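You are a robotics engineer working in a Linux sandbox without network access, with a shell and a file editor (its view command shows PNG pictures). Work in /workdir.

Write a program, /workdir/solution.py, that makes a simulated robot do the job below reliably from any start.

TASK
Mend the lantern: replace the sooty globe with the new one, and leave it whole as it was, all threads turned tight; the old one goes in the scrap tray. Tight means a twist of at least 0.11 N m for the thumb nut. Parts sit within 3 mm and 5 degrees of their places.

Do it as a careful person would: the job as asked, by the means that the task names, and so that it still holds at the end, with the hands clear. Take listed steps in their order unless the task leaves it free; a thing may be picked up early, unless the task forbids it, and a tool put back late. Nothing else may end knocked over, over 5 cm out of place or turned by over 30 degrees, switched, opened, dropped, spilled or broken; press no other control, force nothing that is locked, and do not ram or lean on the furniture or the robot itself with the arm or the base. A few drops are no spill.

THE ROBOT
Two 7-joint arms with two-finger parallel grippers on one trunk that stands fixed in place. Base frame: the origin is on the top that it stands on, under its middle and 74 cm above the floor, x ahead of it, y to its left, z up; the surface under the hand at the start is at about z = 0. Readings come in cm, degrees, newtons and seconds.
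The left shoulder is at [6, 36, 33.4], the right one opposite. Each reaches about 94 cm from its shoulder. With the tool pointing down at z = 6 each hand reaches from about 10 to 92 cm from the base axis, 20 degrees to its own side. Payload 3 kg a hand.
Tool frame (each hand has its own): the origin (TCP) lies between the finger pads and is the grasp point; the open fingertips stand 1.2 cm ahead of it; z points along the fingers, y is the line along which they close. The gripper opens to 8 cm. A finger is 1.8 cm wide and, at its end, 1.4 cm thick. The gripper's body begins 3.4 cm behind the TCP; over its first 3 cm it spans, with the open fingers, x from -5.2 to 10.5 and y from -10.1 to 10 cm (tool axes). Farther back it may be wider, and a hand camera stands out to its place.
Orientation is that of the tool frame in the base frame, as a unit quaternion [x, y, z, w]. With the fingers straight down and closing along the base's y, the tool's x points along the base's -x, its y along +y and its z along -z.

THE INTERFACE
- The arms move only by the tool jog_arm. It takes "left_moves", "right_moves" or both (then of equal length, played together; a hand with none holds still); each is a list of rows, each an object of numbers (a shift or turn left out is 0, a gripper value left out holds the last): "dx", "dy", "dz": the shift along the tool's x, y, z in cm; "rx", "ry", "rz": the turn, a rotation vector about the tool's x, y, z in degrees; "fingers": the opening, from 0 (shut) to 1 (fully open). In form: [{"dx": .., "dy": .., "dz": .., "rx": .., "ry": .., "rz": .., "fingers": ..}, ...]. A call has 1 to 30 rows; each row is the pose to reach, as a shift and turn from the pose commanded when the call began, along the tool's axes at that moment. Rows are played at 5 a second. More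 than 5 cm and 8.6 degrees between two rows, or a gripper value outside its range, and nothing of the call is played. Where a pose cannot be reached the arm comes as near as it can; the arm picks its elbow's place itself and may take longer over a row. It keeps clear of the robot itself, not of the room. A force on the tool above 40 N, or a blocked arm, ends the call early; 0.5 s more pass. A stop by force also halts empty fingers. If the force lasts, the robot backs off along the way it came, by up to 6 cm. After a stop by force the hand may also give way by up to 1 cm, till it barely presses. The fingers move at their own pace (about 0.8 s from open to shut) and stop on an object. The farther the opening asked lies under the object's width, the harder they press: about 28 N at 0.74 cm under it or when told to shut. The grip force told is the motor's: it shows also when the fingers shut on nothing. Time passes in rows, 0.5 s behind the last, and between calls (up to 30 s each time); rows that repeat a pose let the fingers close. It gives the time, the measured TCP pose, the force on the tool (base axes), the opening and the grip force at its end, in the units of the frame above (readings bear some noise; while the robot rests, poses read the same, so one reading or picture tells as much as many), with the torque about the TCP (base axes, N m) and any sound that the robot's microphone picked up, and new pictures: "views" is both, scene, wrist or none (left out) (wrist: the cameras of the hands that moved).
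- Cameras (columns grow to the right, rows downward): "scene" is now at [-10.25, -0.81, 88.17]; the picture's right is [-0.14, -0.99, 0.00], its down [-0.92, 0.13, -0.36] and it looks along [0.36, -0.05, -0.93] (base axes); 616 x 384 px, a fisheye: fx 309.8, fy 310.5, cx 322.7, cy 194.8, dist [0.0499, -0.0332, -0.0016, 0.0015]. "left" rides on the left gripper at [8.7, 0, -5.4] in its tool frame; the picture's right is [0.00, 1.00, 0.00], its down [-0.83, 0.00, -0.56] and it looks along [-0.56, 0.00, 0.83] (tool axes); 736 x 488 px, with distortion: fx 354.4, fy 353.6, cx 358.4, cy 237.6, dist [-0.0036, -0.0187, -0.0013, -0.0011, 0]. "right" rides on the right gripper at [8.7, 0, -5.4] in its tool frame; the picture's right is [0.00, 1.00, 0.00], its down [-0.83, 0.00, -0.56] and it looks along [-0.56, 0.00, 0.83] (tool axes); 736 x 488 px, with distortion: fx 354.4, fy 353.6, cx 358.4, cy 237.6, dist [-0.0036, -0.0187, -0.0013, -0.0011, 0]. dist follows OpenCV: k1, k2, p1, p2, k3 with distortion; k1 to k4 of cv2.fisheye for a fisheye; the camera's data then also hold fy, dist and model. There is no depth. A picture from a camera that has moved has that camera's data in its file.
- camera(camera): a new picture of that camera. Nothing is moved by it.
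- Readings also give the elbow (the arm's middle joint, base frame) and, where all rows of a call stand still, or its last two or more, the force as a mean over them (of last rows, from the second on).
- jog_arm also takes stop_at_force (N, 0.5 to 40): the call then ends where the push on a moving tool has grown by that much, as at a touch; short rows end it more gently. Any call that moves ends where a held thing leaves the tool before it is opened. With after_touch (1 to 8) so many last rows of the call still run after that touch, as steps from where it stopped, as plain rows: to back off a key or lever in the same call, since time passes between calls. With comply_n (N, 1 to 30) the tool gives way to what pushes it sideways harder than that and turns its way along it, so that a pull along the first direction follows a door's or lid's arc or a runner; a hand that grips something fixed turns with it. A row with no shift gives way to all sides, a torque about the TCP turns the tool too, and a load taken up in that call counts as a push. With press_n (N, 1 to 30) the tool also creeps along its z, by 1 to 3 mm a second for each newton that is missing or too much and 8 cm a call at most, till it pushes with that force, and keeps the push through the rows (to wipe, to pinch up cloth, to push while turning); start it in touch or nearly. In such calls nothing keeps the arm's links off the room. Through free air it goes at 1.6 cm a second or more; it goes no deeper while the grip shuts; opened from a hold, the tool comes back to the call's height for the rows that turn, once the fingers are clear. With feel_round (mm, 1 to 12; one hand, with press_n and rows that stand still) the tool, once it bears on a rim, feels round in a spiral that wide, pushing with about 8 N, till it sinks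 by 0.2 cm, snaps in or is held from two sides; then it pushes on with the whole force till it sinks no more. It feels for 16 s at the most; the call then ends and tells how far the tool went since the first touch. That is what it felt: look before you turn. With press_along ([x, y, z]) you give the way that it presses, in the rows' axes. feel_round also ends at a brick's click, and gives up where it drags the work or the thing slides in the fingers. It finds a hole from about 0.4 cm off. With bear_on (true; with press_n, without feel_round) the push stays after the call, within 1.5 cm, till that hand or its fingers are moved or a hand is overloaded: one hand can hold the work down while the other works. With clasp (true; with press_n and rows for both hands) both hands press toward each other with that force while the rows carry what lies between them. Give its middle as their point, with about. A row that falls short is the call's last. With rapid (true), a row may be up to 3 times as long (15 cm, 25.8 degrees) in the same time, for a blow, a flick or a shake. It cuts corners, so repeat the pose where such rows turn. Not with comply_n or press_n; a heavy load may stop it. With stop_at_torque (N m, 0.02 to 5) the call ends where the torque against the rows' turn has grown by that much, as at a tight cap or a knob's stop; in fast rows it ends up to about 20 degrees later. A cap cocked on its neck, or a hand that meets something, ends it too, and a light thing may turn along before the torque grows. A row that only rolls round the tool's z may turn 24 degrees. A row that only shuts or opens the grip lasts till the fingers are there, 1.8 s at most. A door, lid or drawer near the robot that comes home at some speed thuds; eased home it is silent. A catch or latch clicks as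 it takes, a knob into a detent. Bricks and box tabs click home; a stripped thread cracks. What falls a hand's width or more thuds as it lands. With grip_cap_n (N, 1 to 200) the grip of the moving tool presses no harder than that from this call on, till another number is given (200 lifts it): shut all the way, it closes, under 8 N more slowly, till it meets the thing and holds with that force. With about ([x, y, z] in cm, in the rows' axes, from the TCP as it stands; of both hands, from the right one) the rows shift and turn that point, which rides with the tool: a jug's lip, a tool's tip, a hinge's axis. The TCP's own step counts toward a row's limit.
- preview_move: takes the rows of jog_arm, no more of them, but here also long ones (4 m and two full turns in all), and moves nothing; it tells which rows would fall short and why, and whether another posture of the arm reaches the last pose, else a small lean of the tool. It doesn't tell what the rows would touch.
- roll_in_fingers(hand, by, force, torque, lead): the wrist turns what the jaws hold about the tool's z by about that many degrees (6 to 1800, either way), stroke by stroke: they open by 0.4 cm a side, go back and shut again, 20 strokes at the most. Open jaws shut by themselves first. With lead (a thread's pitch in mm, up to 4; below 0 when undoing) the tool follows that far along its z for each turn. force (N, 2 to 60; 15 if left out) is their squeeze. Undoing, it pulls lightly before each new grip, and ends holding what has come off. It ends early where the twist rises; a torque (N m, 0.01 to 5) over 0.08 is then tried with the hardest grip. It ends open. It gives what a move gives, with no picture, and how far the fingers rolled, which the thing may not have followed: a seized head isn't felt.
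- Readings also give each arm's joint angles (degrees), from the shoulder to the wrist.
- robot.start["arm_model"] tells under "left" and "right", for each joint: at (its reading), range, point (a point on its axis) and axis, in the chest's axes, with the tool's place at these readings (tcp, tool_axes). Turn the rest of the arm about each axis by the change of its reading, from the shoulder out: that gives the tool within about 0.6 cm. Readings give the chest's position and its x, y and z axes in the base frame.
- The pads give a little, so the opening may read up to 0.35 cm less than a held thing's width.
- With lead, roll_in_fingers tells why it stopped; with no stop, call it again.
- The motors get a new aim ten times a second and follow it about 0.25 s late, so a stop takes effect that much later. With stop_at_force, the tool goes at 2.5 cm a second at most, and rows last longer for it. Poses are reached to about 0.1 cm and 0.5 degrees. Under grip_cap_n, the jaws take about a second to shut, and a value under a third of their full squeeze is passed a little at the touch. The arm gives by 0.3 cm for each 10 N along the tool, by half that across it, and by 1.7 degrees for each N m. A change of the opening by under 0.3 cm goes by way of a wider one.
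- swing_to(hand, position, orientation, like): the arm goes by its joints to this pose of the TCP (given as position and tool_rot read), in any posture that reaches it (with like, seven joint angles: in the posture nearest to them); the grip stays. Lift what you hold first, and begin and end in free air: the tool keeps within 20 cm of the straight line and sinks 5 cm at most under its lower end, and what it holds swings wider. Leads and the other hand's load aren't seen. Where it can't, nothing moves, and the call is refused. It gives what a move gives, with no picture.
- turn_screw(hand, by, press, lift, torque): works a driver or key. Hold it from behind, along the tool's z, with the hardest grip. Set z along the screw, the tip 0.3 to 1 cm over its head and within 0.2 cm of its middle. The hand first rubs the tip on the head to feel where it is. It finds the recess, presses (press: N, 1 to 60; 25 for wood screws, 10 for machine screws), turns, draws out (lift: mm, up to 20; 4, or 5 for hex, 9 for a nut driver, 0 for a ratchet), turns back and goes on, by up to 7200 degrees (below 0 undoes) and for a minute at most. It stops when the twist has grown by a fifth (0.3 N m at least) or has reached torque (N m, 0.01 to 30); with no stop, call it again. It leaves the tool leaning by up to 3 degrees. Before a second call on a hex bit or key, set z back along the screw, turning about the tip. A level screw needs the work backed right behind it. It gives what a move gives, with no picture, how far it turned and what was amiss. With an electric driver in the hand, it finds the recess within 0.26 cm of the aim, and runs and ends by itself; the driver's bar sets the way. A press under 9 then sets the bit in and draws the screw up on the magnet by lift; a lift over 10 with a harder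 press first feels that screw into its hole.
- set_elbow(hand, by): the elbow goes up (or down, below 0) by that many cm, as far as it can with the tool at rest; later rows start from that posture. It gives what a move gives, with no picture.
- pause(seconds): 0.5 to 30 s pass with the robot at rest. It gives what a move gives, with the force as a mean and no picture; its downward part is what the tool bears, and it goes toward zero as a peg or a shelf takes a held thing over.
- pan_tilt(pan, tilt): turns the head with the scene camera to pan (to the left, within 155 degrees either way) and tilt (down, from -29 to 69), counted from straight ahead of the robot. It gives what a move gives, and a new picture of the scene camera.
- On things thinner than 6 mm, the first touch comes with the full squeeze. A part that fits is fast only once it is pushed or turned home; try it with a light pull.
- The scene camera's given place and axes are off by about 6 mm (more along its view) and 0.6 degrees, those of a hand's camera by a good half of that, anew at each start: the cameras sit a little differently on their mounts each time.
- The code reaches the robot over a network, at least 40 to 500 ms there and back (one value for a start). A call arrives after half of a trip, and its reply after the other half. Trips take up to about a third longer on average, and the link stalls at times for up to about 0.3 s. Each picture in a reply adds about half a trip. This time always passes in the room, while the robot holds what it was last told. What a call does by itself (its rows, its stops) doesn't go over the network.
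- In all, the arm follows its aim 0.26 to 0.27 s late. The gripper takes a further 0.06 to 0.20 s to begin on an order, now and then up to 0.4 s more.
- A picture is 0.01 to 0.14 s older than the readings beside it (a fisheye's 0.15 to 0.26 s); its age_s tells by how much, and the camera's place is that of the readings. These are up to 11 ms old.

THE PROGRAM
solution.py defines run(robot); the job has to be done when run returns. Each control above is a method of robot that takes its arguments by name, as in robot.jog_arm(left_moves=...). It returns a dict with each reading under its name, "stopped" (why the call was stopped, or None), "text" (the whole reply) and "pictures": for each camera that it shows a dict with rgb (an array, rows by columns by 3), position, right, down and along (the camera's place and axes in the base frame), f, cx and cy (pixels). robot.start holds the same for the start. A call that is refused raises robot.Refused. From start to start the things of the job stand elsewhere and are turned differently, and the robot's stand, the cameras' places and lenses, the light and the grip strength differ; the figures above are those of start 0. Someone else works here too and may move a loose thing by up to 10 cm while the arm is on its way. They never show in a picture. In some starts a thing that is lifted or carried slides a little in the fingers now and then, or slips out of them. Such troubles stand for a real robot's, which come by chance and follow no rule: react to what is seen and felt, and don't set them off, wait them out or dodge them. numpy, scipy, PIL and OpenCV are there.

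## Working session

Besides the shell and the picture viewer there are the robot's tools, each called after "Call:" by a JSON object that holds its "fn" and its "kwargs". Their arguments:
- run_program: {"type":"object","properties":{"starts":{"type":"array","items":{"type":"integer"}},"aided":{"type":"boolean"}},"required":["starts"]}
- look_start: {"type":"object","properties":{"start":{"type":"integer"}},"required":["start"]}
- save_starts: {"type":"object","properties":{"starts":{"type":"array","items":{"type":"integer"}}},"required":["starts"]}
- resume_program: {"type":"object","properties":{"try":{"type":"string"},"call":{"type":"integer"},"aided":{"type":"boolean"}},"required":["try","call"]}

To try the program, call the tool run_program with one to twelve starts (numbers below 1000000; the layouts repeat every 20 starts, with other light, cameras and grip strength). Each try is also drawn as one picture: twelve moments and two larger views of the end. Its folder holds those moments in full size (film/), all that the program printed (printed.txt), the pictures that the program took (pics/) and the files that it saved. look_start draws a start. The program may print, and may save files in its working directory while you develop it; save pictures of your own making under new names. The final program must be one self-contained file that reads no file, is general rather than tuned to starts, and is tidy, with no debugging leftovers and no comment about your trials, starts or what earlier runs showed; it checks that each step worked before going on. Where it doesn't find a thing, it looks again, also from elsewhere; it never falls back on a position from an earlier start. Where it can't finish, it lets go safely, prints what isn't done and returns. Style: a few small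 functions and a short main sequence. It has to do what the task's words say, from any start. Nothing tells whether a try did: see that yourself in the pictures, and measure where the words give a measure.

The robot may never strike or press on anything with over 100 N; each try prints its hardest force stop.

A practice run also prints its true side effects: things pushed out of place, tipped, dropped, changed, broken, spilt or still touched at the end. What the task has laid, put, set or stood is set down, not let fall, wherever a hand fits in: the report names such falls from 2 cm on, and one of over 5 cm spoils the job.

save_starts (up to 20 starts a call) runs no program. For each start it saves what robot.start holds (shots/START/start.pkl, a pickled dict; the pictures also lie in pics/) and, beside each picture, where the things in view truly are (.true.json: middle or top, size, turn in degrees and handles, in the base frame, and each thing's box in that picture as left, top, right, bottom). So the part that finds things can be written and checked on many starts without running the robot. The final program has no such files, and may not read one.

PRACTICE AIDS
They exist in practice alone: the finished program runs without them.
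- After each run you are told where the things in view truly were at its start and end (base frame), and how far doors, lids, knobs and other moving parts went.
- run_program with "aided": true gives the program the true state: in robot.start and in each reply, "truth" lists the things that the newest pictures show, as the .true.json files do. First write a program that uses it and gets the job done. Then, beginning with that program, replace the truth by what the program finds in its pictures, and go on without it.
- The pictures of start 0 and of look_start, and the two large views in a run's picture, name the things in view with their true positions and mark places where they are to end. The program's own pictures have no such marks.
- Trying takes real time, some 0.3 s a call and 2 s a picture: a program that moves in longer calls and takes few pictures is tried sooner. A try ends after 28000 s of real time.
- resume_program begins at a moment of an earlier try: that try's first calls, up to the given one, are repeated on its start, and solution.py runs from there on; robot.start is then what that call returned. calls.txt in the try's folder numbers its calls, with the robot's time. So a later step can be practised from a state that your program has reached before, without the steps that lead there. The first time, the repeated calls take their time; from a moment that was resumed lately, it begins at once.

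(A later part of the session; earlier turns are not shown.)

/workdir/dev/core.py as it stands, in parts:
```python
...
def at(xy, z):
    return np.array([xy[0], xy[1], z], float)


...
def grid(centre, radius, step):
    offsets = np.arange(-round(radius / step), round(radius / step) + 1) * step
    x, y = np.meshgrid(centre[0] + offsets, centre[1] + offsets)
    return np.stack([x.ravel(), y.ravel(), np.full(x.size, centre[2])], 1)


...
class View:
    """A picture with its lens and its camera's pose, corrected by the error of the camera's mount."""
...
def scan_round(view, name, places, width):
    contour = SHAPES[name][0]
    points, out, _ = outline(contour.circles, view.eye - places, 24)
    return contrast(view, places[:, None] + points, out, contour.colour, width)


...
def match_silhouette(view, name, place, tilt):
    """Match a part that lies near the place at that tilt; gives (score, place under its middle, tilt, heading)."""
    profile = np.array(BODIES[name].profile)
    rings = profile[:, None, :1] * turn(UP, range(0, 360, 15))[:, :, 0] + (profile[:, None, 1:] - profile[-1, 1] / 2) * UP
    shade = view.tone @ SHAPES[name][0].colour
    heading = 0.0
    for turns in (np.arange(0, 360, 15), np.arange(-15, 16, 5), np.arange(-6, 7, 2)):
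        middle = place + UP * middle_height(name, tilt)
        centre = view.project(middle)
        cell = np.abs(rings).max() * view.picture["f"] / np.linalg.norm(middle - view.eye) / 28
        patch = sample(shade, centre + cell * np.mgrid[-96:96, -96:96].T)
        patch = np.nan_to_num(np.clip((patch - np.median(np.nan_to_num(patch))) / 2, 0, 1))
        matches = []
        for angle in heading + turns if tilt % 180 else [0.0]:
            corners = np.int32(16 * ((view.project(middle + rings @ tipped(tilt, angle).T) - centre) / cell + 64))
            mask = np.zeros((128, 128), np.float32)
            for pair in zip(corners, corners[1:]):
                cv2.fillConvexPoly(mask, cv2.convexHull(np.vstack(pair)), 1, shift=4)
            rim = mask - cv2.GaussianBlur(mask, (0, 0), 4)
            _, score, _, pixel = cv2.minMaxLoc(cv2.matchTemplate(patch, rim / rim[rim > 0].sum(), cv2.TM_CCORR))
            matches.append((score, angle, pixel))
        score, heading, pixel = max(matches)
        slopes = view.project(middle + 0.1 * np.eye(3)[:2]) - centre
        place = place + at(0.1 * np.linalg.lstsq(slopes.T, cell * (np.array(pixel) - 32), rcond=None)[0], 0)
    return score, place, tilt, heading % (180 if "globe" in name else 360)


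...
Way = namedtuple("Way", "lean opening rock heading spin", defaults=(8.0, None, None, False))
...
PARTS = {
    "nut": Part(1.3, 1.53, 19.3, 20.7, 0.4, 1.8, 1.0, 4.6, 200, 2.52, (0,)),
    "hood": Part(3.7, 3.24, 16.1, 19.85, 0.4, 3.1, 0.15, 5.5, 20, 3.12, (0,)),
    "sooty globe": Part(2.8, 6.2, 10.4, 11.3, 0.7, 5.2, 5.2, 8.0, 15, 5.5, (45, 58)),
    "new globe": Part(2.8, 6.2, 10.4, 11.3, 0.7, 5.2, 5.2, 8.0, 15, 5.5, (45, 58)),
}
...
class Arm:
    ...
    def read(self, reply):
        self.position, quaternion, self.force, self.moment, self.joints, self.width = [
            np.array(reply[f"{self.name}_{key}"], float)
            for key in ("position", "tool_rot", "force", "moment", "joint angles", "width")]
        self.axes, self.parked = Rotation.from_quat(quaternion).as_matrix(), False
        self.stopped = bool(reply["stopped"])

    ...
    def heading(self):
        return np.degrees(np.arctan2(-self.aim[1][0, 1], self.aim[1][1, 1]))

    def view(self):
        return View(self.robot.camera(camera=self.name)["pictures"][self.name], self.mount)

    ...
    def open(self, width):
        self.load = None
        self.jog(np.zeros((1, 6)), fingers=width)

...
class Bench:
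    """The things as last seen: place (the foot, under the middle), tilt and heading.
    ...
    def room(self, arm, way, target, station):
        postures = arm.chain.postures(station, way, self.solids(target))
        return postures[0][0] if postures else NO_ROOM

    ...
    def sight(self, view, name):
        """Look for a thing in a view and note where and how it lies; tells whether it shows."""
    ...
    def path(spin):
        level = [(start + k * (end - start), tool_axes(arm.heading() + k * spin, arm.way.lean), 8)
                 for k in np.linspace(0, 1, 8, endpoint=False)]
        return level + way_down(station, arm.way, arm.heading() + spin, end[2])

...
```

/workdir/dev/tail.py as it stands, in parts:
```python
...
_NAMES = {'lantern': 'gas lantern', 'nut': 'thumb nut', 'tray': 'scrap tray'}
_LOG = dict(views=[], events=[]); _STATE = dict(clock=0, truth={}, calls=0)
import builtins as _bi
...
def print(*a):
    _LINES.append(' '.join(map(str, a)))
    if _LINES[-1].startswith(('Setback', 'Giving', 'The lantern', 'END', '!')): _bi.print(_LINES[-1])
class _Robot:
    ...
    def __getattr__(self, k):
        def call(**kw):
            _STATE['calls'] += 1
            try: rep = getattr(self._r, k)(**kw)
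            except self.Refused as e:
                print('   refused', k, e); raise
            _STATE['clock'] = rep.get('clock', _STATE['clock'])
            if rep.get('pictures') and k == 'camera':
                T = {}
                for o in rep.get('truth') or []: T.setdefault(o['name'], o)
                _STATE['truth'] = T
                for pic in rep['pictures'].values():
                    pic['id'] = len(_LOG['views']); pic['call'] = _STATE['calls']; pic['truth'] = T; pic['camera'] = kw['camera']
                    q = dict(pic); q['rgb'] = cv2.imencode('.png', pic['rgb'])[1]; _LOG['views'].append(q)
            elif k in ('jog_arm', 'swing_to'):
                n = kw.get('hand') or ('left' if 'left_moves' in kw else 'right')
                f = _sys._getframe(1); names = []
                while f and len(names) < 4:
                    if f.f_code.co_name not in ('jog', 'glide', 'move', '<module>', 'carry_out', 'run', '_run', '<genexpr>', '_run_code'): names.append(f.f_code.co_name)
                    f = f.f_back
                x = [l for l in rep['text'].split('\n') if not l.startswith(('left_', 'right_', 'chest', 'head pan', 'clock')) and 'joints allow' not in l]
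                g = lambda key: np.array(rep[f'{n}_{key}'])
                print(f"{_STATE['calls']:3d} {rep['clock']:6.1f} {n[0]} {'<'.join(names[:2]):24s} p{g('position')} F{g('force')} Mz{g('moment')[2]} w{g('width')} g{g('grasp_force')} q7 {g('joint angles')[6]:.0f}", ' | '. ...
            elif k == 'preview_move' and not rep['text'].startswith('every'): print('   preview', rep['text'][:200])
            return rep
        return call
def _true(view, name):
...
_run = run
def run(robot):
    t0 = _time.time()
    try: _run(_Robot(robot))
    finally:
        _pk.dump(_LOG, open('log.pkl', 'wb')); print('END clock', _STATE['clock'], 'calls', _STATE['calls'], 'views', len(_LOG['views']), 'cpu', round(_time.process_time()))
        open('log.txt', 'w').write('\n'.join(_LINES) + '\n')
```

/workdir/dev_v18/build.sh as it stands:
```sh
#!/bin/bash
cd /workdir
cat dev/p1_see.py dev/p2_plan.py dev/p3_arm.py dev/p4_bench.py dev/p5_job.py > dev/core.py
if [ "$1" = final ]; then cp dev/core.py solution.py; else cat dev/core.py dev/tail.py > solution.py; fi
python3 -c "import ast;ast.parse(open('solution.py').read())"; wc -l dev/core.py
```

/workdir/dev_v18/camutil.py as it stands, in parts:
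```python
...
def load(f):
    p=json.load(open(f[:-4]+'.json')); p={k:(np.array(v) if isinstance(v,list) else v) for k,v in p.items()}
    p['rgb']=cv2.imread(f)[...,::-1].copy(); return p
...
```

```bash
cd /workdir; grep -n "_limits\|! lean" runs/019_start0/log.txt | cut -c1-260 | sed -n 1,50p; grep -n -m1 -A45 "! tipped nut" runs/019_start0/log.txt | cut -c1-200; ls runs/019_start0/film
```

```text
68: 41   84.6 l _limits<_exp             p[37.98 20.    7.87] F[ 0.3 -0.5  0.4] Mz0.01 w8.0 g0.0 q7 25 
69: 42   85.9 l open<_limits             p[37.97 20.    7.87] F[-0.4  0.4  0.5] Mz0.03 w4.6 g0.2 q7 25 
70: 43   87.1 l _limits<_exp             p[37.95 19.98  6.96] F[ 0.3  0.2 -0.2] Mz-0.03 w4.6 g0.1 q7 23 
71: 44   91.7 l _limits<_exp             p[38.09 20.    3.33] F[ 0.7 -0.1  0.3] Mz-0.04 w4.6 g0.1 q7 22 stopped in row 20 (left hand): the force on the tool changed by as much as was asked; the commanded pose now lies on the row's line, as far along as the too
72:! lean 70 z 3.33 True [ 0.7 -0.1  0.3] [ 0.03 -0.02 -0.04]
73: 45   92.9 l _limits<_exp             p[37.9  19.98  7.01] F[1.2 0.  0.4] Mz0.01 w4.6 g0.1 q7 23 
74: 46   94.2 l _limits<_exp             p[37.98 20.07  7.02] F[-0.4  0.   0.1] Mz0.02 w4.6 g0.0 q7 23 
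75: 47   99.6 l _limits<_exp             p[37.87 19.94  2.48] F[ 0.  -0.2  0.3] Mz0.07 w4.6 g0.0 q7 21 stopped in row 24 (left hand): the force on the tool changed by as much as was asked; the commanded pose now lies on the row's line, as far along as the tool
76:! lean 62 z 2.48 True [ 0.  -0.2  0.3] [0.01 0.02 0.07]
77: 48  100.8 l _limits<_exp             p[38.   19.87  6.96] F[0.  0.1 0.5] Mz0.01 w4.6 g0.0 q7 23 
78: 49  101.9 l _limits<_exp             p[38.07 20.05  6.99] F[-0.1 -0.1 -0.1] Mz0.03 w4.6 g0.0 q7 25 
79: 50  108.1 l _limits<_exp             p[38.01 20.09  1.67] F[ 0.2 -1.   0.1] Mz-0.01 w4.6 g0.0 q7 22 stopped in row 28 (left hand): the force on the tool changed by as much as was asked; the commanded pose now lies on the row's line, as far along as the too
80:! lean 55 z 1.67 True [ 0.2 -1.   0.1] [ 0.02  0.   -0.01]
81: 51  109.3 l _limits<_exp             p[38.13 19.87  7.02] F[ 0.5 -0.2  0.4] Mz0.01 w4.6 g0.0 q7 25 
82: 52  110.6 l _limits<_exp             p[38.05 19.96  6.99] F[ 0.5 -0.4  0. ] Mz0.01 w4.6 g0.1 q7 27 
83: 53  116.8 l _limits<_exp             p[38.03 20.    1.51] F[0.3 0.7 0.4] Mz-0.01 w4.6 g0.0 q7 24 stops so far: 1, the hardest at 40 N | stopped in row 28 (left hand): the force on the tool passed its limit at 40 N (the readings are from after the stop); th
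84:! lean 47 z 1.51 True [0.3 0.7 0.4] [ 0.01  0.01 -0.01]
85: 54  118.0 l _limits<_exp             p[37.98 20.11  6.85] F[ 0.8  0.2 -0.2] Mz0.01 w4.6 g0.0 q7 27 stops so far: 1, the hardest at 40 N
86: 55  120.2 l _limits<_exp             p[37.94 19.95  7.01] F[-0.5 -0.2  0. ] Mz0.0 w4.6 g0.0 q7 98 stops so far: 1, the hardest at 40 N
87: 56  126.9 l _limits<_exp             p[37.98 19.99  1.24] F[-0.2 -0.4  0.2] Mz0.0 w4.6 g0.1 q7 99 stops so far: 1, the hardest at 40 N | stopped in row 30 (left hand): the force on the tool changed by as much as was asked; the commanded pose now lies on th
88:! lean 0 z 1.24 True [-0.2 -0.4  0.2] [ 0.02 -0.01  0.  ]
89: 57  128.1 l _limits<_exp             p[38.02 19.99  7.09] F[0.2 0.6 0.9] Mz0.0 w4.6 g0.1 q7 94 stops so far: 1, the hardest at 40 N
90: 58  130.5 l _limits<_exp             p[38.   19.98  6.97] F[0.3 1.2 0.6] Mz0.02 w4.6 g0.2 q7 118 stops so far: 1, the hardest at 40 N
91: 59  133.6 l _limits<_exp             p[38.07 20.04  4.76] F[ 0.   0.2 -0.4] Mz-0.02 w4.6 g0.0 q7 101 the left forearm leant on something, up to 28 N | stops so far: 2, the hardest at 40 N | stopped in row 13 (left hand): the arm was blocked (forearm on som
92:! lean -28 z 4.76 True [ 0.   0.2 -0.4] [ 0.01  0.   -0.02]
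93: 60  134.7 l _limits<_exp             p[37.93 20.    6.92] F[1.1 0.5 0.2] Mz0.02 w4.6 g0.0 q7 98 the left forearm leant on something, up to 12 N | stops so far: 2, the hardest at 40 N
94: 61  135.9 l _limits<_exp             p[38.   19.99  6.99] F[ 0.2 -0.4 -0.6] Mz0.0 w4.6 g0.1 q7 100 the left forearm leant on something, up to 18 N | stops so far: 3, the hardest at 40 N | stopped in row 3 (left hand): the arm was blocked (forearm on someth
95: 62  137.3 l _limits<_exp             p[38.   19.93  6.7 ] F[-0.1 -0.4 -0.1] Mz-0.04 w4.6 g0.0 q7 100 the left forearm leant on something, up to 42 N | hardest press of base, trunk or arm so far: 41 N | stops so far: 4, the hardest at 40 N | stopped in row 
96:! lean -35 z 6.7 True [-0.1 -0.4 -0.1] [ 0.01 -0.01 -0.04]
97: 63  138.3 l _limits<_exp             p[38.01 20.04  6.93] F[-0.6 -0.2  0.7] Mz0.01 w4.6 g0.1 q7 100 the left forearm leant on something, up to 12 N | hardest press of base, trunk or arm so far: 41 N | stops so far: 4, the hardest at 40 N
98: 64  140.1 l _limits<_exp             p[37.72 20.78  7.98] F[ 0.3 -0.6  0.3] Mz0.01 w4.6 g0.0 q7 100 the left forearm leant on something, up to 48 N | hardest press of base, trunk or arm so far: 44 N | stops so far: 5, the hardest at 40 N | stopped in row 2
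99: 65  143.2 l _limits<_exp             p[37.78 20.65  5.74] F[ 0.3 -0.2  0.8] Mz0.0 w4.6 g0.1 q7 100 the left forearm leant on something, up to 38 N | hardest press of base, trunk or arm so far: 44 N | stops so far: 6, the hardest at 40 N | stopped in row 13
100:! lean -42 z 5.74 True [ 0.3 -0.2  0.8] [0.01 0.02 0.  ]
101: 66  144.2 l _limits<_exp             p[37.95 19.99  7.11] F[0.  0.4 0.1] Mz0.01 w4.6 g0.0 q7 100 hardest press of base, trunk or arm so far: 44 N | stops so far: 6, the hardest at 40 N
102: 67  147.8 l _limits<_exp             p[38.07 20.    7.01] F[ 0.7 -0.1 -0.1] Mz-0.03 w4.6 g0.1 q7 10 hardest press of base, trunk or arm so far: 44 N | stops so far: 6, the hardest at 40 N
103: 68  150.7 l rise<_limits             p[37.94 20.05 36.12] F[ 0.2  0.2 -0.1] Mz-0.02 w4.6 g0.1 q7 56 hardest press of base, trunk or arm so far: 44 N | stops so far: 6, the hardest at 40 N
277:! tipped nut seen as [38.82 16.88  0.  ] 90 192.0 true [38.9, 16.9, 1.3] 90 clock 402.8
278-221  406.5 l rise<_tip                p[38.24 16.75 36.01] F[-0.9 -0.8  0.6] Mz-0.01 w7.97 g0.1 q7 38 hardest press of base, trunk or arm so far: 47 N | stops so far: 7, the hardest at 40 N
279-222  407.3 l open<free_hands          p[38.24 16.74 35.99] F[-0.5  0.5 -0.5] Mz0.0 w7.97 g0.1 q7 38 hardest press of base, trunk or arm so far: 47 N | stops so far: 7, the hardest at 40 N
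280-   options nut [('left', 47, -28, np.float64(372.0))] [np.float64(-0.5)]
281-223  408.5 l open<reach_for           p[38.24 16.74 35.99] F[-0.8  0.1 -0.1] Mz-0.01 w7.97 g0.0 q7 38 hardest press of base, trunk or arm so far: 47 N | stops so far: 7, the hardest at 40 N
282-224  413.4 l swing<go_over            p[38.56 16.85 36.02] F[-0.4  1.1  0.3] Mz-0.01 w7.97 g0.0 q7 22 hardest press of base, trunk or arm so far: 47 N | stops so far: 7, the hardest at 40 N
283-226  414.5 l approach<reach_for       p[38.56 16.85 36.02] F[-0.4  0.2 -0.2] Mz0.01 w7.97 g0.1 q7 22 hardest press of base, trunk or arm so far: 47 N | stops so far: 7, the hardest at 40 N
284-      sight v33 call 227 nut False score 0.53 [38.82 16.88  0.  ] lie 90 192.0 true [38.9  16.9   0.55] tilt 90
285-Setback the nut isn't where it was
286-228  416.1 l open<free_hands          p[38.56 16.85 36.02] F[-0.6 -0.1  0.5] Mz0.02 w7.97 g0.0 q7 22 hardest press of base, trunk or arm so far: 47 N | stops so far: 7, the hardest at 40 N
287-        fit examine v[34] lantern [24.09  0.93  0.    0.    0.  ] seen 0.21 err [-0.11 -0.07 -0.05] tilt 0 yaw -96.0
288-      sight v34 call 229 lantern True score 0.37 [24.09  0.93  0.  ] lie 0 0.0 true [24.2   1.    0.05] tilt 0
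289-      sight v34 call 229 tray True score 0.84 [ 26. -12.   0.] lie None 100 true [ 26.4 -11.7   0. ] tilt None
290-      sight v34 call 229 nut False score 0.51 None lie 90 192.0 true [38.9  16.9   0.55] tilt 90
291-230  425.2 l swing<park               p[14.33 96.36 47.5 ] F[ 0.1 -0.3 -0.5] Mz0.0 w7.97 g0.1 q7 -0 hardest press of base, trunk or arm so far: 47 N | stops so far: 7, the hardest at 40 N
292-      sight v35 call 232 leaflet True score 0.69 [ 58. -12.   0.] lie None -92 
293-      sight v35 call 232 lantern True score 0.50 [27.09  1.53  0.  ] lie 0 0.0 true [24.2   1.    0.05] tilt 0
294-      sight v35 call 232 tray True score 1.00 [ 27. -12.   0.] lie None 100 true [ 26.4 -11.7   0. ] tilt None
295-      sight v35 call 232 nut False score 0.21 None lie 90 192.0 true [38.9  16.9   0.55] tilt 90
296-      sight v36 call 234 leaflet True score 0.69 [ 58. -12.   0.] lie None -88 
297-      sight v36 call 234 lantern True score 0.52 [26.49  1.53  0.  ] lie 0 0.0 true [24.2   1.    0.05] tilt 0
298-      sight v36 call 234 tray True score 1.00 [ 27. -11.   0.] lie None 90 true [ 26.4 -11.7   0. ] tilt None
299-      sight v36 call 234 nut False score 0.09 None lie 90 192.0 true [38.9  16.9   0.55] tilt 90
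300-      sight v37 call 236 leaflet True score 0.70 [ 58. -12.   0.] lie None -92 
301-      sight v37 call 236 lantern True score 0.54 [26.49  0.93  0.  ] lie 0 0.0 true [24.2   1.    0.05] tilt 0
302-      sight v37 call 236 tray True score 1.00 [ 27. -12.   0.] lie None 90 true [ 26.4 -11.7   0. ] tilt None
303-      sight v37 call 236 nut False score 0.09 None lie 90 192.0 true [38.9  16.9   0.55] tilt 90
304-237  450.1 l swing<lookouts           p[41.97 13.97 35.98] F[-0.6  0.2 -0.8] Mz0.01 w7.97 g0.1 q7 -0 hardest press of base, trunk or arm so far: 47 N | stops so far: 7, the hardest at 40 N
305-        fit examine v[38] lantern [24.    1.03  0.    0.    0.  ] seen 0.21 err [-0.2   0.03 -0.05] tilt 0 yaw -96.0
306-      sight v38 call 238 lantern True score 0.40 [24.    1.03  0.  ] lie 0 0.0 true [24.2   1.    0.05] tilt 0
307-      sight v38 call 238 tray True score 0.92 [ 27. -11.   0.] lie None 100 true [ 26.4 -11.7   0. ] tilt None
308-      sight v38 call 238 nut False score 0.52 None lie 90 192.0 true [38.9  16.9   0.55] tilt 90
309-239  458.4 l swing<lookouts           p[26.    0.03 35.99] F[-0.9  0.6  0. ] Mz-0.02 w7.97 g0.1 q7 -0 hardest press of base, trunk or arm so far: 47 N | stops so far: 7, the hardest at 40 N
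310-        fit examine v[39] lantern [24.03  1.03  0.    0.    0.  ] seen 0.75 err [-0.17  0.03 -0.05] tilt 0 yaw -96.0
311-      sight v39 call 240 lantern True score 0.47 [24.03  1.03  0.  ] lie 0 0.0 true [24.2   1.    0.05] tilt 0
312-      sight v39 call 240 tray True score 1.00 [ 26. -12.   0.] lie None 90 true [ 26.4 -11.7   0. ] tilt None
313-        fit examine v[39] nut [38.53 16.8   0.    0.    0.  ] seen 0.48 err [-0.37 -0.1  -0.55] tilt 90 yaw -79.0
314-        match nut 0.20 [38.38 16.68  0.  ] 0 0.0
315-        match nut 0.26 [38.7  16.62  0.  ] 90 170.0
316-        match nut 0.21 [38.54 16.82  0.  ] 180 0.0
317-      sight v39 call 240 nut True score 0.41 [38.53 16.8   0.  ] lie 0 0.0 true [38.9  16.9   0.55] tilt 90
318-   options nut [('left', 47, -28, 180.0)] [np.float64(-0.1)]
319-241  464.4 l open<reach_for           p[26.02  0.04 35.99] F[ 0.   0.4 -0.4] Mz0.01 w7.97 g0.0 q7 -0 hardest press of base, trunk or arm so far: 47 N | stops so far: 7, the hardest at 40 N
320-242  467.8 l swing<go_over            p[38.57 16.86 36.  ] F[-0.3  0.5  0.3] Mz-0.01 w7.97 g0.1 q7 -105 hardest press of base, trunk or arm so far: 47 N | stops so far: 7, the hardest at 40 N
321-244  469.0 l approach<reach_for       p[38.5  16.76 35.97] F[ 0.4 -0.9  0.4] Mz0.01 w7.97 g0.0 q7 -104 hardest press of base, trunk or arm so far: 47 N | stops so far: 7, the hardest at 40 N
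322-      sight v40 call 245 nut False score 0.53 [38.53 16.8   0.  ] lie 0 0.0 true [38.9  16.9   0.55] tilt 90
00_0s.png
01_100s.png
02_340s.png
03_489s.png
04_548s.png
05_636s.png
06_821s.png
07_877s.png
08_907s.png
09_973s.png
10_987s.png
11_1172s.png
```

View /workdir/runs/019_start0/film.png

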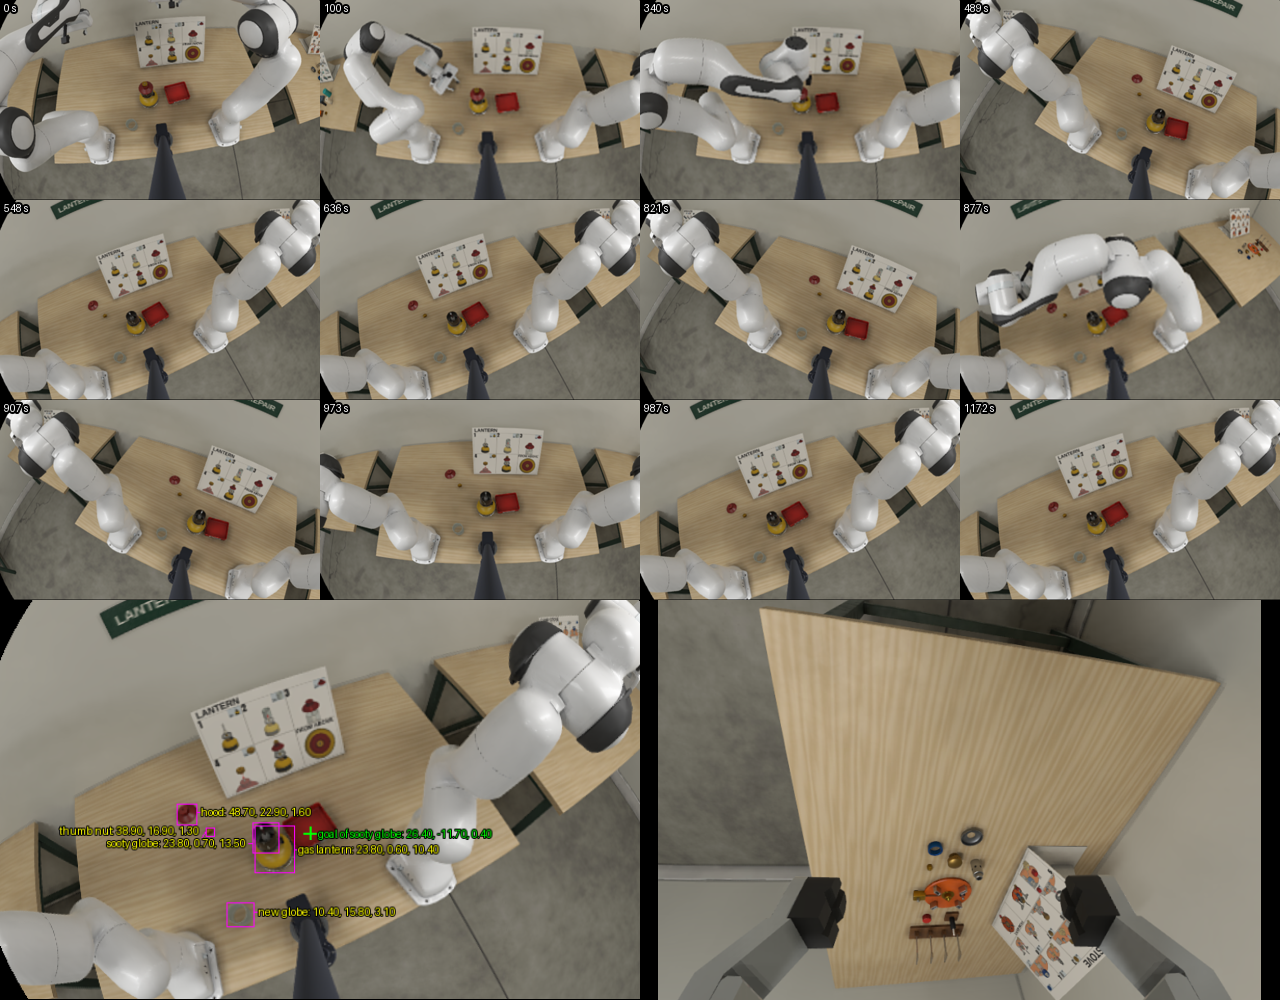

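```bash
cd /workdir; sed -n 56,60p runs/019_start0/calls.txt | cut -c1-400; grep -n "leant\|blocked" runs/019_start0/log.txt | cut -c1-330 | sed -n '1p;9,30p'; grep -n "sight.*lantern" runs/019_start0/log.txt | cut -c1-130 | sed -n 1,8p; sed -n 60,68p runs/019_start0/log.txt | cut -c1-200; cat /tmp/mc1.txt | awk '{n=$2; i=3; if($2=="new"){i=4}; c[n" "$i" "$(i+1)]++} END{for(k in c) print k, c[k]}' | sort
```

```text
56 126.9 s jog_arm
57 128.1 s jog_arm
58 130.5 s jog_arm
59 133.6 s jog_arm
60 134.7 s jog_arm
91: 59  133.6 l _limits<_exp             p[38.07 20.04  4.76] F[ 0.   0.2 -0.4] Mz-0.02 w4.6 g0.0 q7 101 the left forearm leant on something, up to 28 N | stops so far: 2, the hardest at 40 N | stopped in row 13 (left hand): the arm was blocked (forearm on somethin
268:216  396.6 l _tip<_safe               p[38.27 16.87  4.25] F[ 0.2  0.  -0.4] Mz-0.03 w2.47 g27.6 q7 -39 the left forearm leant on something, up to 48 N | hardest press of base, trunk or arm so far: 47 N | stops so far: 7, the hardest at 40 N | stopped in row 3 (le
269:217  397.9 l open<let_go              p[38.22 16.86  4.24] F[ 0.3 -0.1  0.7] Mz0.0 w4.6 g0.1 q7 -39 the left forearm leant on something, up to 23 N | hardest press of base, trunk or arm so far: 47 N | stops so far: 7, the hardest at 40 N
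439:298  601.2 l close_in<put_right       p[38.69 16.98  4.32] F[-0.6 -0.7 -0.2] Mz0.01 w4.58 g0.1 q7 -35 the left forearm leant on something, up to 42 N | hardest press of base, trunk or arm so far: 47 N | stops so far: 8, the hardest at 40 N | stopped in row 4 (le
441:299  602.5 l open<free_hands          p[38.72 17.    4.31] F[0.3 0.  0.6] Mz-0.03 w7.95 g0.0 q7 -35 the left forearm leant on something, up to 19 N | hardest press of base, trunk or arm so far: 47 N | stops so far: 8, the hardest at 40 N
4:      sight v0 call 4 lantern True score 0.48 [28.   5.4  0. ] lie 0 None true [25.    5.    0.05] tilt 0
7:      sight v1 call 6 lantern True score 0.47 [28.   5.4  0. ] lie 0 None true [25.    5.    0.05] tilt 0
12:      sight v2 call 10 lantern True score 0.56 [24.4  4.8  0. ] lie 0 None true [25.    5.    0.05] tilt 0
15:      sight v3 call 14 lantern True score 0.56 [25.   4.8  0. ] lie 0 None true [25.    5.    0.05] tilt 0
41:      sight v8 call 28 lantern True score 0.57 [25.05  5.02  0.  ] lie 0 None true [25.    5.    0.05] tilt 0
110:      sight v13 call 74 lantern True score 0.42 [25.78  3.45  0.  ] lie 0 0.0 true [25.8   3.4   0.05] tilt 0
115:      sight v14 call 76 lantern True score 0.51 [25.75  3.41  0.  ] lie 0 0.0 true [25.8   3.4   0.05] tilt 0
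226:      sight v26 call 183 lantern True score 0.46 [25.67  3.35  0.  ] lie 0 0.0 true [25.7   3.3   0.05] tilt 0
        fit calibrate v[9, 10, 11, 12] hood [25.04  4.94 16.1   0.    0.  ] seen 0.69 err [ 0.04 -0.06  0.  ] tilt 0 yaw -98.0
        fit calibrate v[9, 10, 11, 12] nut [25.05  4.95 19.31  0.    0.  ] seen 0.66 err [ 0.05 -0.05 -0.04] tilt 0 yaw -98.0
        mount [-0.1   0.1  -0.09 -0.28  0.14  0.17]
   options lantern [('right', 0, None, None), ('left', 0, None, None)] [np.float64(6.0)]
 37   71.3 r rise<park                p[25.12  5.02 35.97] F[ 0.5 -0.9 -0.5] Mz-0.02 w8.01 g0.2 q7 -40 
 38   77.7 r swing<park               p[ 14.25 -96.38  47.46] F[-0.1 -0.7  0.9] Mz0.02 w8.01 g0.1 q7 -0 
 39   81.7 l swing<go_over            p[37.97 19.98 35.97] F[-0.6 -0.3  0. ] Mz0.01 w8.0 g0.0 q7 40 
! go True
 41   84.6 l _limits<_exp             p[37.98 20.    7.87] F[ 0.3 -0.5  0.4] Mz0.01 w8.0 g0.0 q7 25 
hood 0 NONE 5
hood 0 move 4
hood 0 usual 31
hood 123 NONE 15
hood 123 move 20
hood 123 rock 5
new 0 NONE 2
new 0 move 2
new 0 usual 36
new 90 NONE 19
new 90 move 17
new 90 rock 4
nut 0 NONE 4
nut 0 move 9
nut 0 usual 27
nut 180 NONE 4
nut 180 move 25
nut 180 rock 11
nut 90 NONE 21
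nut 90 move 15
nut 90 rock 4
```

```bash
cd /workdir; grep NONE /tmp/mc1.txt | awk '{$1=$1; print}' | sort -k2,3 | sed 's/NONE//' | cut -c1-60 | pr -2 -t -w 130; cat > /tmp/mc2.py <<'EOF'
import sys,re; sys.path.insert(0,'dev')
from core import *
import pickle,json,time
N={'gas lantern':'lantern','thumb nut':'nut','scrap tray':'tray'}
B={}
def bench(s):
    if s not in B:
        class R: start=pickle.load(open(f'shots/{s}/start.pkl','rb'))
        b=Bench(R); v=View(R.start['pictures']['scene']); b.overview=v
        T={N.get(o['name'],o['name']):o for o in json.load(open(f'shots/{s}/pics/000_scene.true.json'))['things']}
        b.sight(v,'leaflet')
        for n in ('lantern','tray'): b.place[n]=at(T[n].get('centre',T[n].get('top')),0); b.heading[n]=T[n]['yaw']
        B[s]=b
    return B[s]
if __name__=='__main__':
  rows=[l for l in open('/tmp/mc1.txt') if 'NONE' in l][int(sys.argv[1])::2]
  for l in rows:
    s,name,tilt,p,h=re.match(r'(\d+) (.*) (\d+) NONE \[(.*?)\] (\d+)',l).groups()
    b=bench(int(s)); p=at([float(x) for x in p.split()],0); tilt=int(tilt); part=PARTS[name]
    b.place[name]=p; b.tilt[name]=tilt; b.heading[name]=float(h)
    z={'nut':1.8,'hood':3.6,'new globe':3.6 if tilt else 5.2}[name]
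    opening = min(2 * part.radius + 2, 8) if tilt else part.opening
    out=[max(b.room(a,Way(lean,opening),name,at(p,z)) for a in b.arms) for lean in (-25,0,25,50)]
    print(name,tilt,' '.join(l.split()[-3:]),np.round(out,1),'OK' if max(out)>-5 else 'STILL',flush=True)
    del b.place[name]
EOF
(python3 /tmp/mc2.py 0 > /tmp/a.txt & python3 /tmp/mc2.py 1 > /tmp/b.txt; wait); cat /tmp/a.txt /tmp/b.txt | sort | sed 's/-10\./ x/g; s/  */ /g' | pr -2 -t -w 140
```

```text
10 hood 0  [ 9.1 -6.3] 157 fixed 5.8				 4 new globe 90	 [34.3 24.9] 139 lantern 5.9
12 hood 0  [ 9.3 13.7] 293 lantern 7.6				 6 new globe 90	 [22.4 28.7] 178 lantern 3.6
16 hood 0  [39.3 0.8] 310 leaflet 4.2				 7 new globe 90	 [20.4 21.5] 293 lantern 7.0
17 hood 0  [ 46.5 -13.1] 120 leaflet 4.5			 7 new globe 90	 [33.5 9.1] 262 lantern 3.9
6 hood 0  [13.4 11.2] 179 lantern 6.5				 9 new globe 90	 [ 19.8 -17.2] 115 tray 5.1
0 hood 123  [11. 8.7] 22 fixed 8.7				 9 new globe 90	 [11.3 -8.4] 131 lantern 5.5
0 hood 123  [14.6 8.1] 48 lantern 5.4				 3 nut 0  [15.3 8.4] 68 lantern 2.5
10 hood 123  [13.1 0.2] 314 lantern 3.8				 3 nut 0  [29.8 13.8] 103 leaflet 4.0
12 hood 123  [11.3 20.2] 35 lantern 4.0				 6 nut 0  [ 7.8 21.5] 195 fixed 5.0
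12 hood 123  [14.6 13.2] 295 lantern 3.7			 7 nut 0  [11. 16.1] 44 lantern 9.2
15 hood 123  [44.5 8.4] 277 lantern 7.3				 1 nut 180  [44.9 12.3] 298 leaflet 4.0
16 hood 123  [39.7 8.4] 277 leaflet 5.2				 12 nut 180  [12.6 13.3] 301 lantern 5.1
19 hood 123  [15.7 18.2] 19 lantern 7.0				 16 nut 180  [40.9 7. ] 158 leaflet 3.7
3 hood 123  [25.6 26.1] 80 leaflet 7.3				 19 nut 180  [4.6 8.7] 246 fixed 4.5
3 hood 123  [27.6 11.8] 72 leaflet 6.4				 0 nut 90  [19.4 -0.5] 280 lantern 2.4
4 hood 123  [18.4 34.9] 8 fixed 5.0				 1 nut 90  [38.1 24.9] 308 lantern 3.6
5 hood 123  [10.8 11.6] 90 tray 5.3				 10 nut 90  [ 31. -13.3] 50 tray 6.0
7 hood 123  [15. 1.6] 90 lantern 6.7				 11 nut 90  [25.7 17.1] 30 lantern 3.1
7 hood 123  [35.7 7.7] 61 lantern 6.1				 12 nut 90  [13.1 14.4] 191 lantern 4.0
9 hood 123  [32.3 -4.9] 104 lantern 4.7				 13 nut 90  [31.8 9.4] 259 lantern 1.8
0 new globe 90	[10.9 4. ] 271 fixed 6.3			 14 nut 90  [40.5 -8.7] 231 lantern 4.3
1 new globe 90	[21.8 21.4] 322 lantern 2.9			 16 nut 90  [24.6 14.1] 45 lantern 4.0
10 new globe 0	[ 9.5 -3.8] 335 fixed 4.9			 16 nut 90  [41.4 8.5] 65 leaflet 3.5
10 new globe 90	 [ 20.1 -13.1] 174 lantern 4.2			 17 nut 90  [43.1 0.8] 351 lantern 2.3
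12 new globe 90	 [16.9 33. ] 209 fixed 3.8			 18 nut 90  [34.3 -8.9] 129 lantern 5.6
12 new globe 90	 [21.5 38.4] 106 fixed 8.2			 18 nut 90  [55.3 -4.1] 240 leaflet 3.3
14 new globe 90	 [47.6 -4.1] 285 leaflet 5.5			 19 nut 90  [12.9 11. ] 311 lantern 1.5
15 new globe 90	 [58.8 11. ] 181 leaflet 7.0			 19 nut 90  [15.6 -3.6] 177 lantern 4.3
17 new globe 90	 [45.1 5.2] 4 leaflet 4.1			 3 nut 90  [27. 16.2] 94 lantern 5.4
18 new globe 90	 [22.4 0.9] 279 lantern 6.3			 3 nut 90  [28.2 14.4] 225 leaflet 5.5
19 new globe 90	 [ 5.3 15.4] 324 lantern 10.1			 5 nut 90  [27.7 27. ] 168 lantern 2.4
3 new globe 0  [5. 7.] 12 fixed 3.3				 6 nut 90  [ 1.5 17.6] 109 fixed 8.9
3 new globe 90	[ 4. 16.] 6 lantern 6.6				 6 nut 90  [28.2 23. ] 98 lantern 1.6
3 new globe 90	[12. 8.3] 205 lantern 3.5			 8 nut 90  [28.3 -0.3] 94 lantern 5.4
4 new globe 90	[25.7 26.6] 104 lantern 4.7			 9 nut 90  [ 24.2 -14.1] 243 lantern 2.7
hood 0 120 leaflet 4.5 [ x x -0.1 x ] OK			      new globe 90 285 leaflet 5.5 [ x -0.2 x x ] OK
hood 0 157 fixed 5.8 [ -0.2 x 0.1 x ] OK			      new globe 90 293 lantern 7.0 [0.8 2.2 0.8 1.1] OK
hood 0 179 lantern 6.5 [ 1.9 x 2.4 x ] OK			      new globe 90 322 lantern 2.9 [ 1. -0.1 0.2 0. ] OK
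hood 0 293 lantern 7.6 [ 0.5 x 1.7 x ] OK			      new globe 90 324 lantern 10.1 [ x x 0.2 x ] OK
hood 0 310 leaflet 4.2 [ x x x x] STILL				      new globe 90 4 leaflet 4.1 [ 0.6 -0.2 0.9 0.8] OK
hood 123 104 lantern 4.7 [3. 0.8 1.4 2.4] OK			      new globe 90 6 lantern 6.6 [ x x x -0.2] OK
hood 123 19 lantern 7.0 [1.3 0.2 1.4 1.2] OK			      nut 0 103 leaflet 4.0 [ -0.3 x 0. x ] OK
hood 123 22 fixed 8.7 [ 0.8 x 1.7 -0.2] OK			      nut 0 195 fixed 5.0 [ -0.2 x x x ] OK
hood 123 277 lantern 7.3 [-0.6 1.6 0.5 -0. ] OK			      nut 0 44 lantern 9.2 [ -0.1 x 1. -0.4] OK
hood 123 277 leaflet 5.2 [ x x x x] STILL			      nut 0 68 lantern 2.5 [ -0.2 x x x ] OK
hood 123 295 lantern 3.7 [ 0.7 0.4 0.8 x ] OK			      nut 180 158 leaflet 3.7 [ x x x x] STILL
hood 123 314 lantern 3.8 [ x -0.2 x x ] OK			      nut 180 246 fixed 4.5 [ x x x x] STILL
hood 123 35 lantern 4.0 [ x x x x] STILL			      nut 180 298 leaflet 4.0 [ 0.5 x 0.4 x ] OK
hood 123 48 lantern 5.4 [ -0.6 -0.3 0.5 x ] OK			      nut 180 301 lantern 5.1 [ 0.9 x 1.1 x ] OK
hood 123 61 lantern 6.1 [4.1 1.8 2.5 4.3] OK			      nut 90 109 fixed 8.9 [ x x x 0.2] OK
hood 123 72 leaflet 6.4 [ x 0.6 0.1 x ] OK			      nut 90 129 lantern 5.6 [-0.5 0. 1.3 0.6] OK
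hood 123 8 fixed 5.0 [ x x x 1.2] OK				      nut 90 168 lantern 2.4 [ 0.1 x x 1.2] OK
hood 123 80 leaflet 7.3 [ 0.2 -0.1 0.2 x ] OK			      nut 90 177 lantern 4.3 [ 1.6 x 0.3 2.2] OK
hood 123 90 lantern 6.7 [ x 1.2 -0.1 0.8] OK			      nut 90 191 lantern 4.0 [ 0.3 x 0.5 x ] OK
hood 123 90 tray 5.3 [ 0.9 x 1.7 x ] OK				      nut 90 225 leaflet 5.5 [ x x x x] STILL
new globe 0 12 fixed 3.3 [ x x x x] STILL			      nut 90 231 lantern 4.3 [ 1.2 x 0.7 1.3] OK
new globe 0 335 fixed 4.9 [ x x 0. x] OK			      nut 90 240 leaflet 3.3 [ 0.2 x x -0.1] OK
new globe 90 104 lantern 4.7 [0.3 0.5 0.4 0.8] OK		      nut 90 243 lantern 2.7 [ 0.3 x x x ] OK
new globe 90 106 fixed 8.2 [ x x x 4.] OK			      nut 90 259 lantern 1.8 [ -0.3 x x 0.8] OK
new globe 90 115 tray 5.1 [ 1.6 1.3 2.3 -0. ] OK		      nut 90 280 lantern 2.4 [ -0.5 x x -0.1] OK
new globe 90 131 lantern 5.5 [ x x x x] STILL			      nut 90 30 lantern 3.1 [ 0.6 x x -0.1] OK
new globe 90 139 lantern 5.9 [3.9 0.3 2.3 4.3] OK		      nut 90 308 lantern 3.6 [ 1. x -0.1 1.7] OK
new globe 90 174 lantern 4.2 [1.4 0.3 1.2 0. ] OK		      nut 90 311 lantern 1.5 [ x x x x] STILL
new globe 90 178 lantern 3.6 [ x x x -0.2] OK			      nut 90 351 lantern 2.3 [ x x x x] STILL
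new globe 90 181 leaflet 7.0 [1.1 1.4 0.7 1.3] OK		      nut 90 45 lantern 4.0 [ 1.3 x 0.3 1.3] OK
new globe 90 205 lantern 3.5 [ -0.3 x -0.2 x ] OK		      nut 90 50 tray 6.0 [ -0.4 1.3 0.7 x ] OK
new globe 90 209 fixed 3.8 [ x x x x] STILL			      nut 90 65 leaflet 3.5 [ x x x x] STILL
new globe 90 262 lantern 3.9 [2.3 0.3 0.8 3.2] OK		      nut 90 94 lantern 5.4 [ x x x x] STILL
new globe 90 271 fixed 6.3 [ 0.6 x 0.6 x ] OK			      nut 90 94 lantern 5.4 [0.2 0.5 0.8 0.4] OK
new globe 90 279 lantern 6.3 [1.1 1.9 2.8 1.3] OK		      nut 90 98 lantern 1.6 [ -0.4 x x 0.6] OK
```

```bash
cd /workdir; python3 - <<'EOF'
s=open('dev/p1_see.py').read()
s=s.replace('''cell = np.abs(rings).max() * view.picture["f"] / np.linalg.norm(middle - view.eye) / 28''','''cell = max(np.abs(rings).max() * view.picture["f"] / np.linalg.norm(middle - view.eye) / 28, 0.7)''')
open('dev/p1_see.py','w').write(s)
s=open('dev/tail.py').read()
s=s.replace("_LOG = dict(views=[], events=[])","_LOG = dict(views=[], events=[], moves=[])")
s=s.replace("                g = lambda key: np.array(rep[f'{n}_{key}'])\n","""                g = lambda key: np.array(rep[f'{n}_{key}'])
                _LOG['moves'].append((_STATE['calls'], n, k, names[:2], g('joint angles'), g('position'), g('tool_rot'), kw))
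                if any('leant' in l or 'blocked' in l or 'passed its limit' in l for l in x): print('! contact', _STATE['calls'], names[:2], g('position'), [l[:60] for l in x if 'so far' not in l])
                x = [l for l in x if 'so far' not in l]
""")
s=s.replace("_run(_Robot(robot))","_LOG['model'] = {k: robot.start[k] for k in ('arm_model', 'chest position')}; _run(_Robot(robot))")
open('dev/tail.py','w').write(s)
EOF
dev/build.sh; python3 /tmp/lie.py -t runs/019_start0 | cut -c12-140 | awk 'NR%2==1' | head -40;  python3 - <<'EOF'
import pickle,sys,cv2,numpy as np
sys.path.insert(0,'/workdir/dev')
from core import *
for d in ('019_start0','018_start6','018_start18','018_start17'):
  L=pickle.load(open(f'/workdir/runs/{d}/log.pkl','rb')); out=[]
  for v in L['views']:
    if v['camera']!='scene': continue
    for n,name in (('thumb nut','nut'),('hood','hood'),('new globe','new globe')):
        t=v['truth'].get(n)
        if t and t['tilt']>10:
            w=dict(v); w['rgb']=cv2.imdecode(v['rgb'],1); V=View(w); step=0.35 if name=='nut' else 0.6
            out.append(f"{name[:3]}{t['tilt']}:{scan_round(V,name,grid(at(t['centre'],0),4,step),step).max():.2f}")
  print(d,*out[:14])
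EOF
```

```text
1181 dev/core.py
v32 nut tilt 90 d18 scan 0.63 seen 0.23 match [0.35 0.44 0.36] err [-0.09 -0.02] head 192.0 0.25s
v34 nut tilt 90 d44 scan 0.54 seen 0.45 match [0.31 0.44 0.31] err [-0.02 -0.15] head 189.0 0.30s
v39 nut tilt 90 d48 scan 0.57 seen 0.48 match [0.33 0.43 0.33] err [-0.12 -0.23] head 179.0 0.26s
v41 nut tilt 90 d44 scan 0.52 seen 0.38 match [0.3  0.45 0.3 ] err [-0.09  0.35] head 195.0 0.28s
v46 nut tilt 90 d48 scan 0.57 seen 0.47 match [0.32 0.43 0.33] err [-0.19 -0.28] head 169.0 0.25s
v48 nut tilt 90 d44 scan 0.53 seen 0.41 match [0.29 0.44 0.3 ] err [-0.09  0.35] head 195.0 0.46s
v53 nut tilt 90 d48 scan 0.56 seen 0.48 match [0.32 0.42 0.32] err [-0.16 -0.16] head 179.0 0.28s
v55 nut tilt 90 d26 scan 0.67 seen 0.44 match [0.32 0.39 0.33] err [-0.1  0.1] head 191.0 0.29s
v57 nut tilt 90 d44 scan 0.54 seen 0.45 match [0.31 0.45 0.32] err [-0.02 -0.14] head 190.0 0.23s
v59 nut tilt 90 d15 scan 0.68 seen 0.27 match [0.36 0.47 0.37] err [-0.05  0.04] head 190.0 0.23s
v61 nut tilt 90 d44 scan 0.54 seen 0.39 match [0.3  0.44 0.31] err [-0.02 -0.17] head 192.0 0.28s
v66 nut tilt 90 d48 scan 0.58 seen 0.45 match [0.33 0.44 0.33] err [-0.12 -0.24] head 179.0 0.27s
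v68 nut tilt 90 d26 scan 0.68 seen 0.45 match [0.32 0.4  0.33] err [-0.1  0.1] head 191.0 0.25s
v70 nut tilt 90 d44 scan 0.55 seen 0.45 match [0.3  0.44 0.31] err [-0.02 -0.14] head 190.0 0.41s
v75 hood tilt 123 d44 scan 0.53 seen 0.17 match [0.32 0.69 0.28] err [-0.03 -0.22] head 353.0 0.28s
v77 hood tilt 123 d15 scan 0.54 seen 0.10 match [0.27 0.65 0.24] err [0.04 0.02] head 353.0 0.27s
v90 nut tilt 90 d48 scan 0.56 seen 0.50 match [0.32 0.42 0.32] err [-0.16 -0.16] head 179.0 0.32s
v92 nut tilt 90 d45 scan 0.56 seen 0.41 match [0.32 0.49 0.33] err [-0.19 -0.11] head 192.0 0.26s
v94 nut tilt 90 d44 scan 0.52 seen 0.41 match [0.31 0.44 0.31] err [ 0.17 -0.06] head 194.0 0.25s
v99 nut tilt 90 d48 scan 0.55 seen 0.50 match [0.32 0.42 0.32] err [-0.23 -0.2 ] head 163.0 0.28s
v101 nut tilt 90 d26 scan 0.69 seen 0.44 match [0.33 0.41 0.35] err [-0.04  0.07] head 190.0 0.24s
v103 nut tilt 90 d44 scan 0.55 seen 0.42 match [0.31 0.44 0.32] err [-0.02 -0.12] head 192.0 0.24s
v108 nut tilt 90 d44 scan 0.50 seen 0.39 match [0.29 0.44 0.3 ] err [-0.13  0.02] head 190.0 0.24s
v110 nut tilt 90 d40 scan 0.56 seen 0.44 match [0.32 0.4  0.32] err [-0.07  0.09] head 188.0 0.31s
v112 nut tilt 90 d41 scan 0.56 seen 0.44 match [0.31 0.39 0.32] err [-0.07  0.09] head 188.0 0.25s
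v114 nut tilt 90 d13 scan 0.94 seen 0.39 match [0.54 0.59 0.58] err [0.01 0.12] head 197.0 0.28s
v119 hood tilt 123 d17 scan 0.42 seen 0.11 match [0.24 0.63 0.18] err [ 0.04 -0.05] head 33.0 0.24s
v121 hood tilt 123 d30 scan 0.56 seen 0.12 match [0.32 0.7  0.28] err [ 0.06 -0.11] head 35.0 0.25s
019_start0 nut90:0.40 nut90:0.34 nut90:0.37 nut90:0.37 nut90:0.36 nut90:0.38 nut90:0.37 nut90:0.35 nut90:0.38 nut90:0.36 nut90:0.34 nut90:0.37 nut90:0.36 nut90:0.33
018_start6 new90:0.46
018_start18 hoo123:0.35 hoo123:0.36 hoo123:0.35 hoo123:0.35 hoo123:0.36 hoo123:0.36
018_start17 nut180:0.47 nut180:0.55 nut180:0.49
```

```bash
cd /workdir; python3 /tmp/ovl2.py /tmp/c.png 019_start0:nut:32,59,114,41 019_start0:hood:77,119
```

```text
(no output)
```

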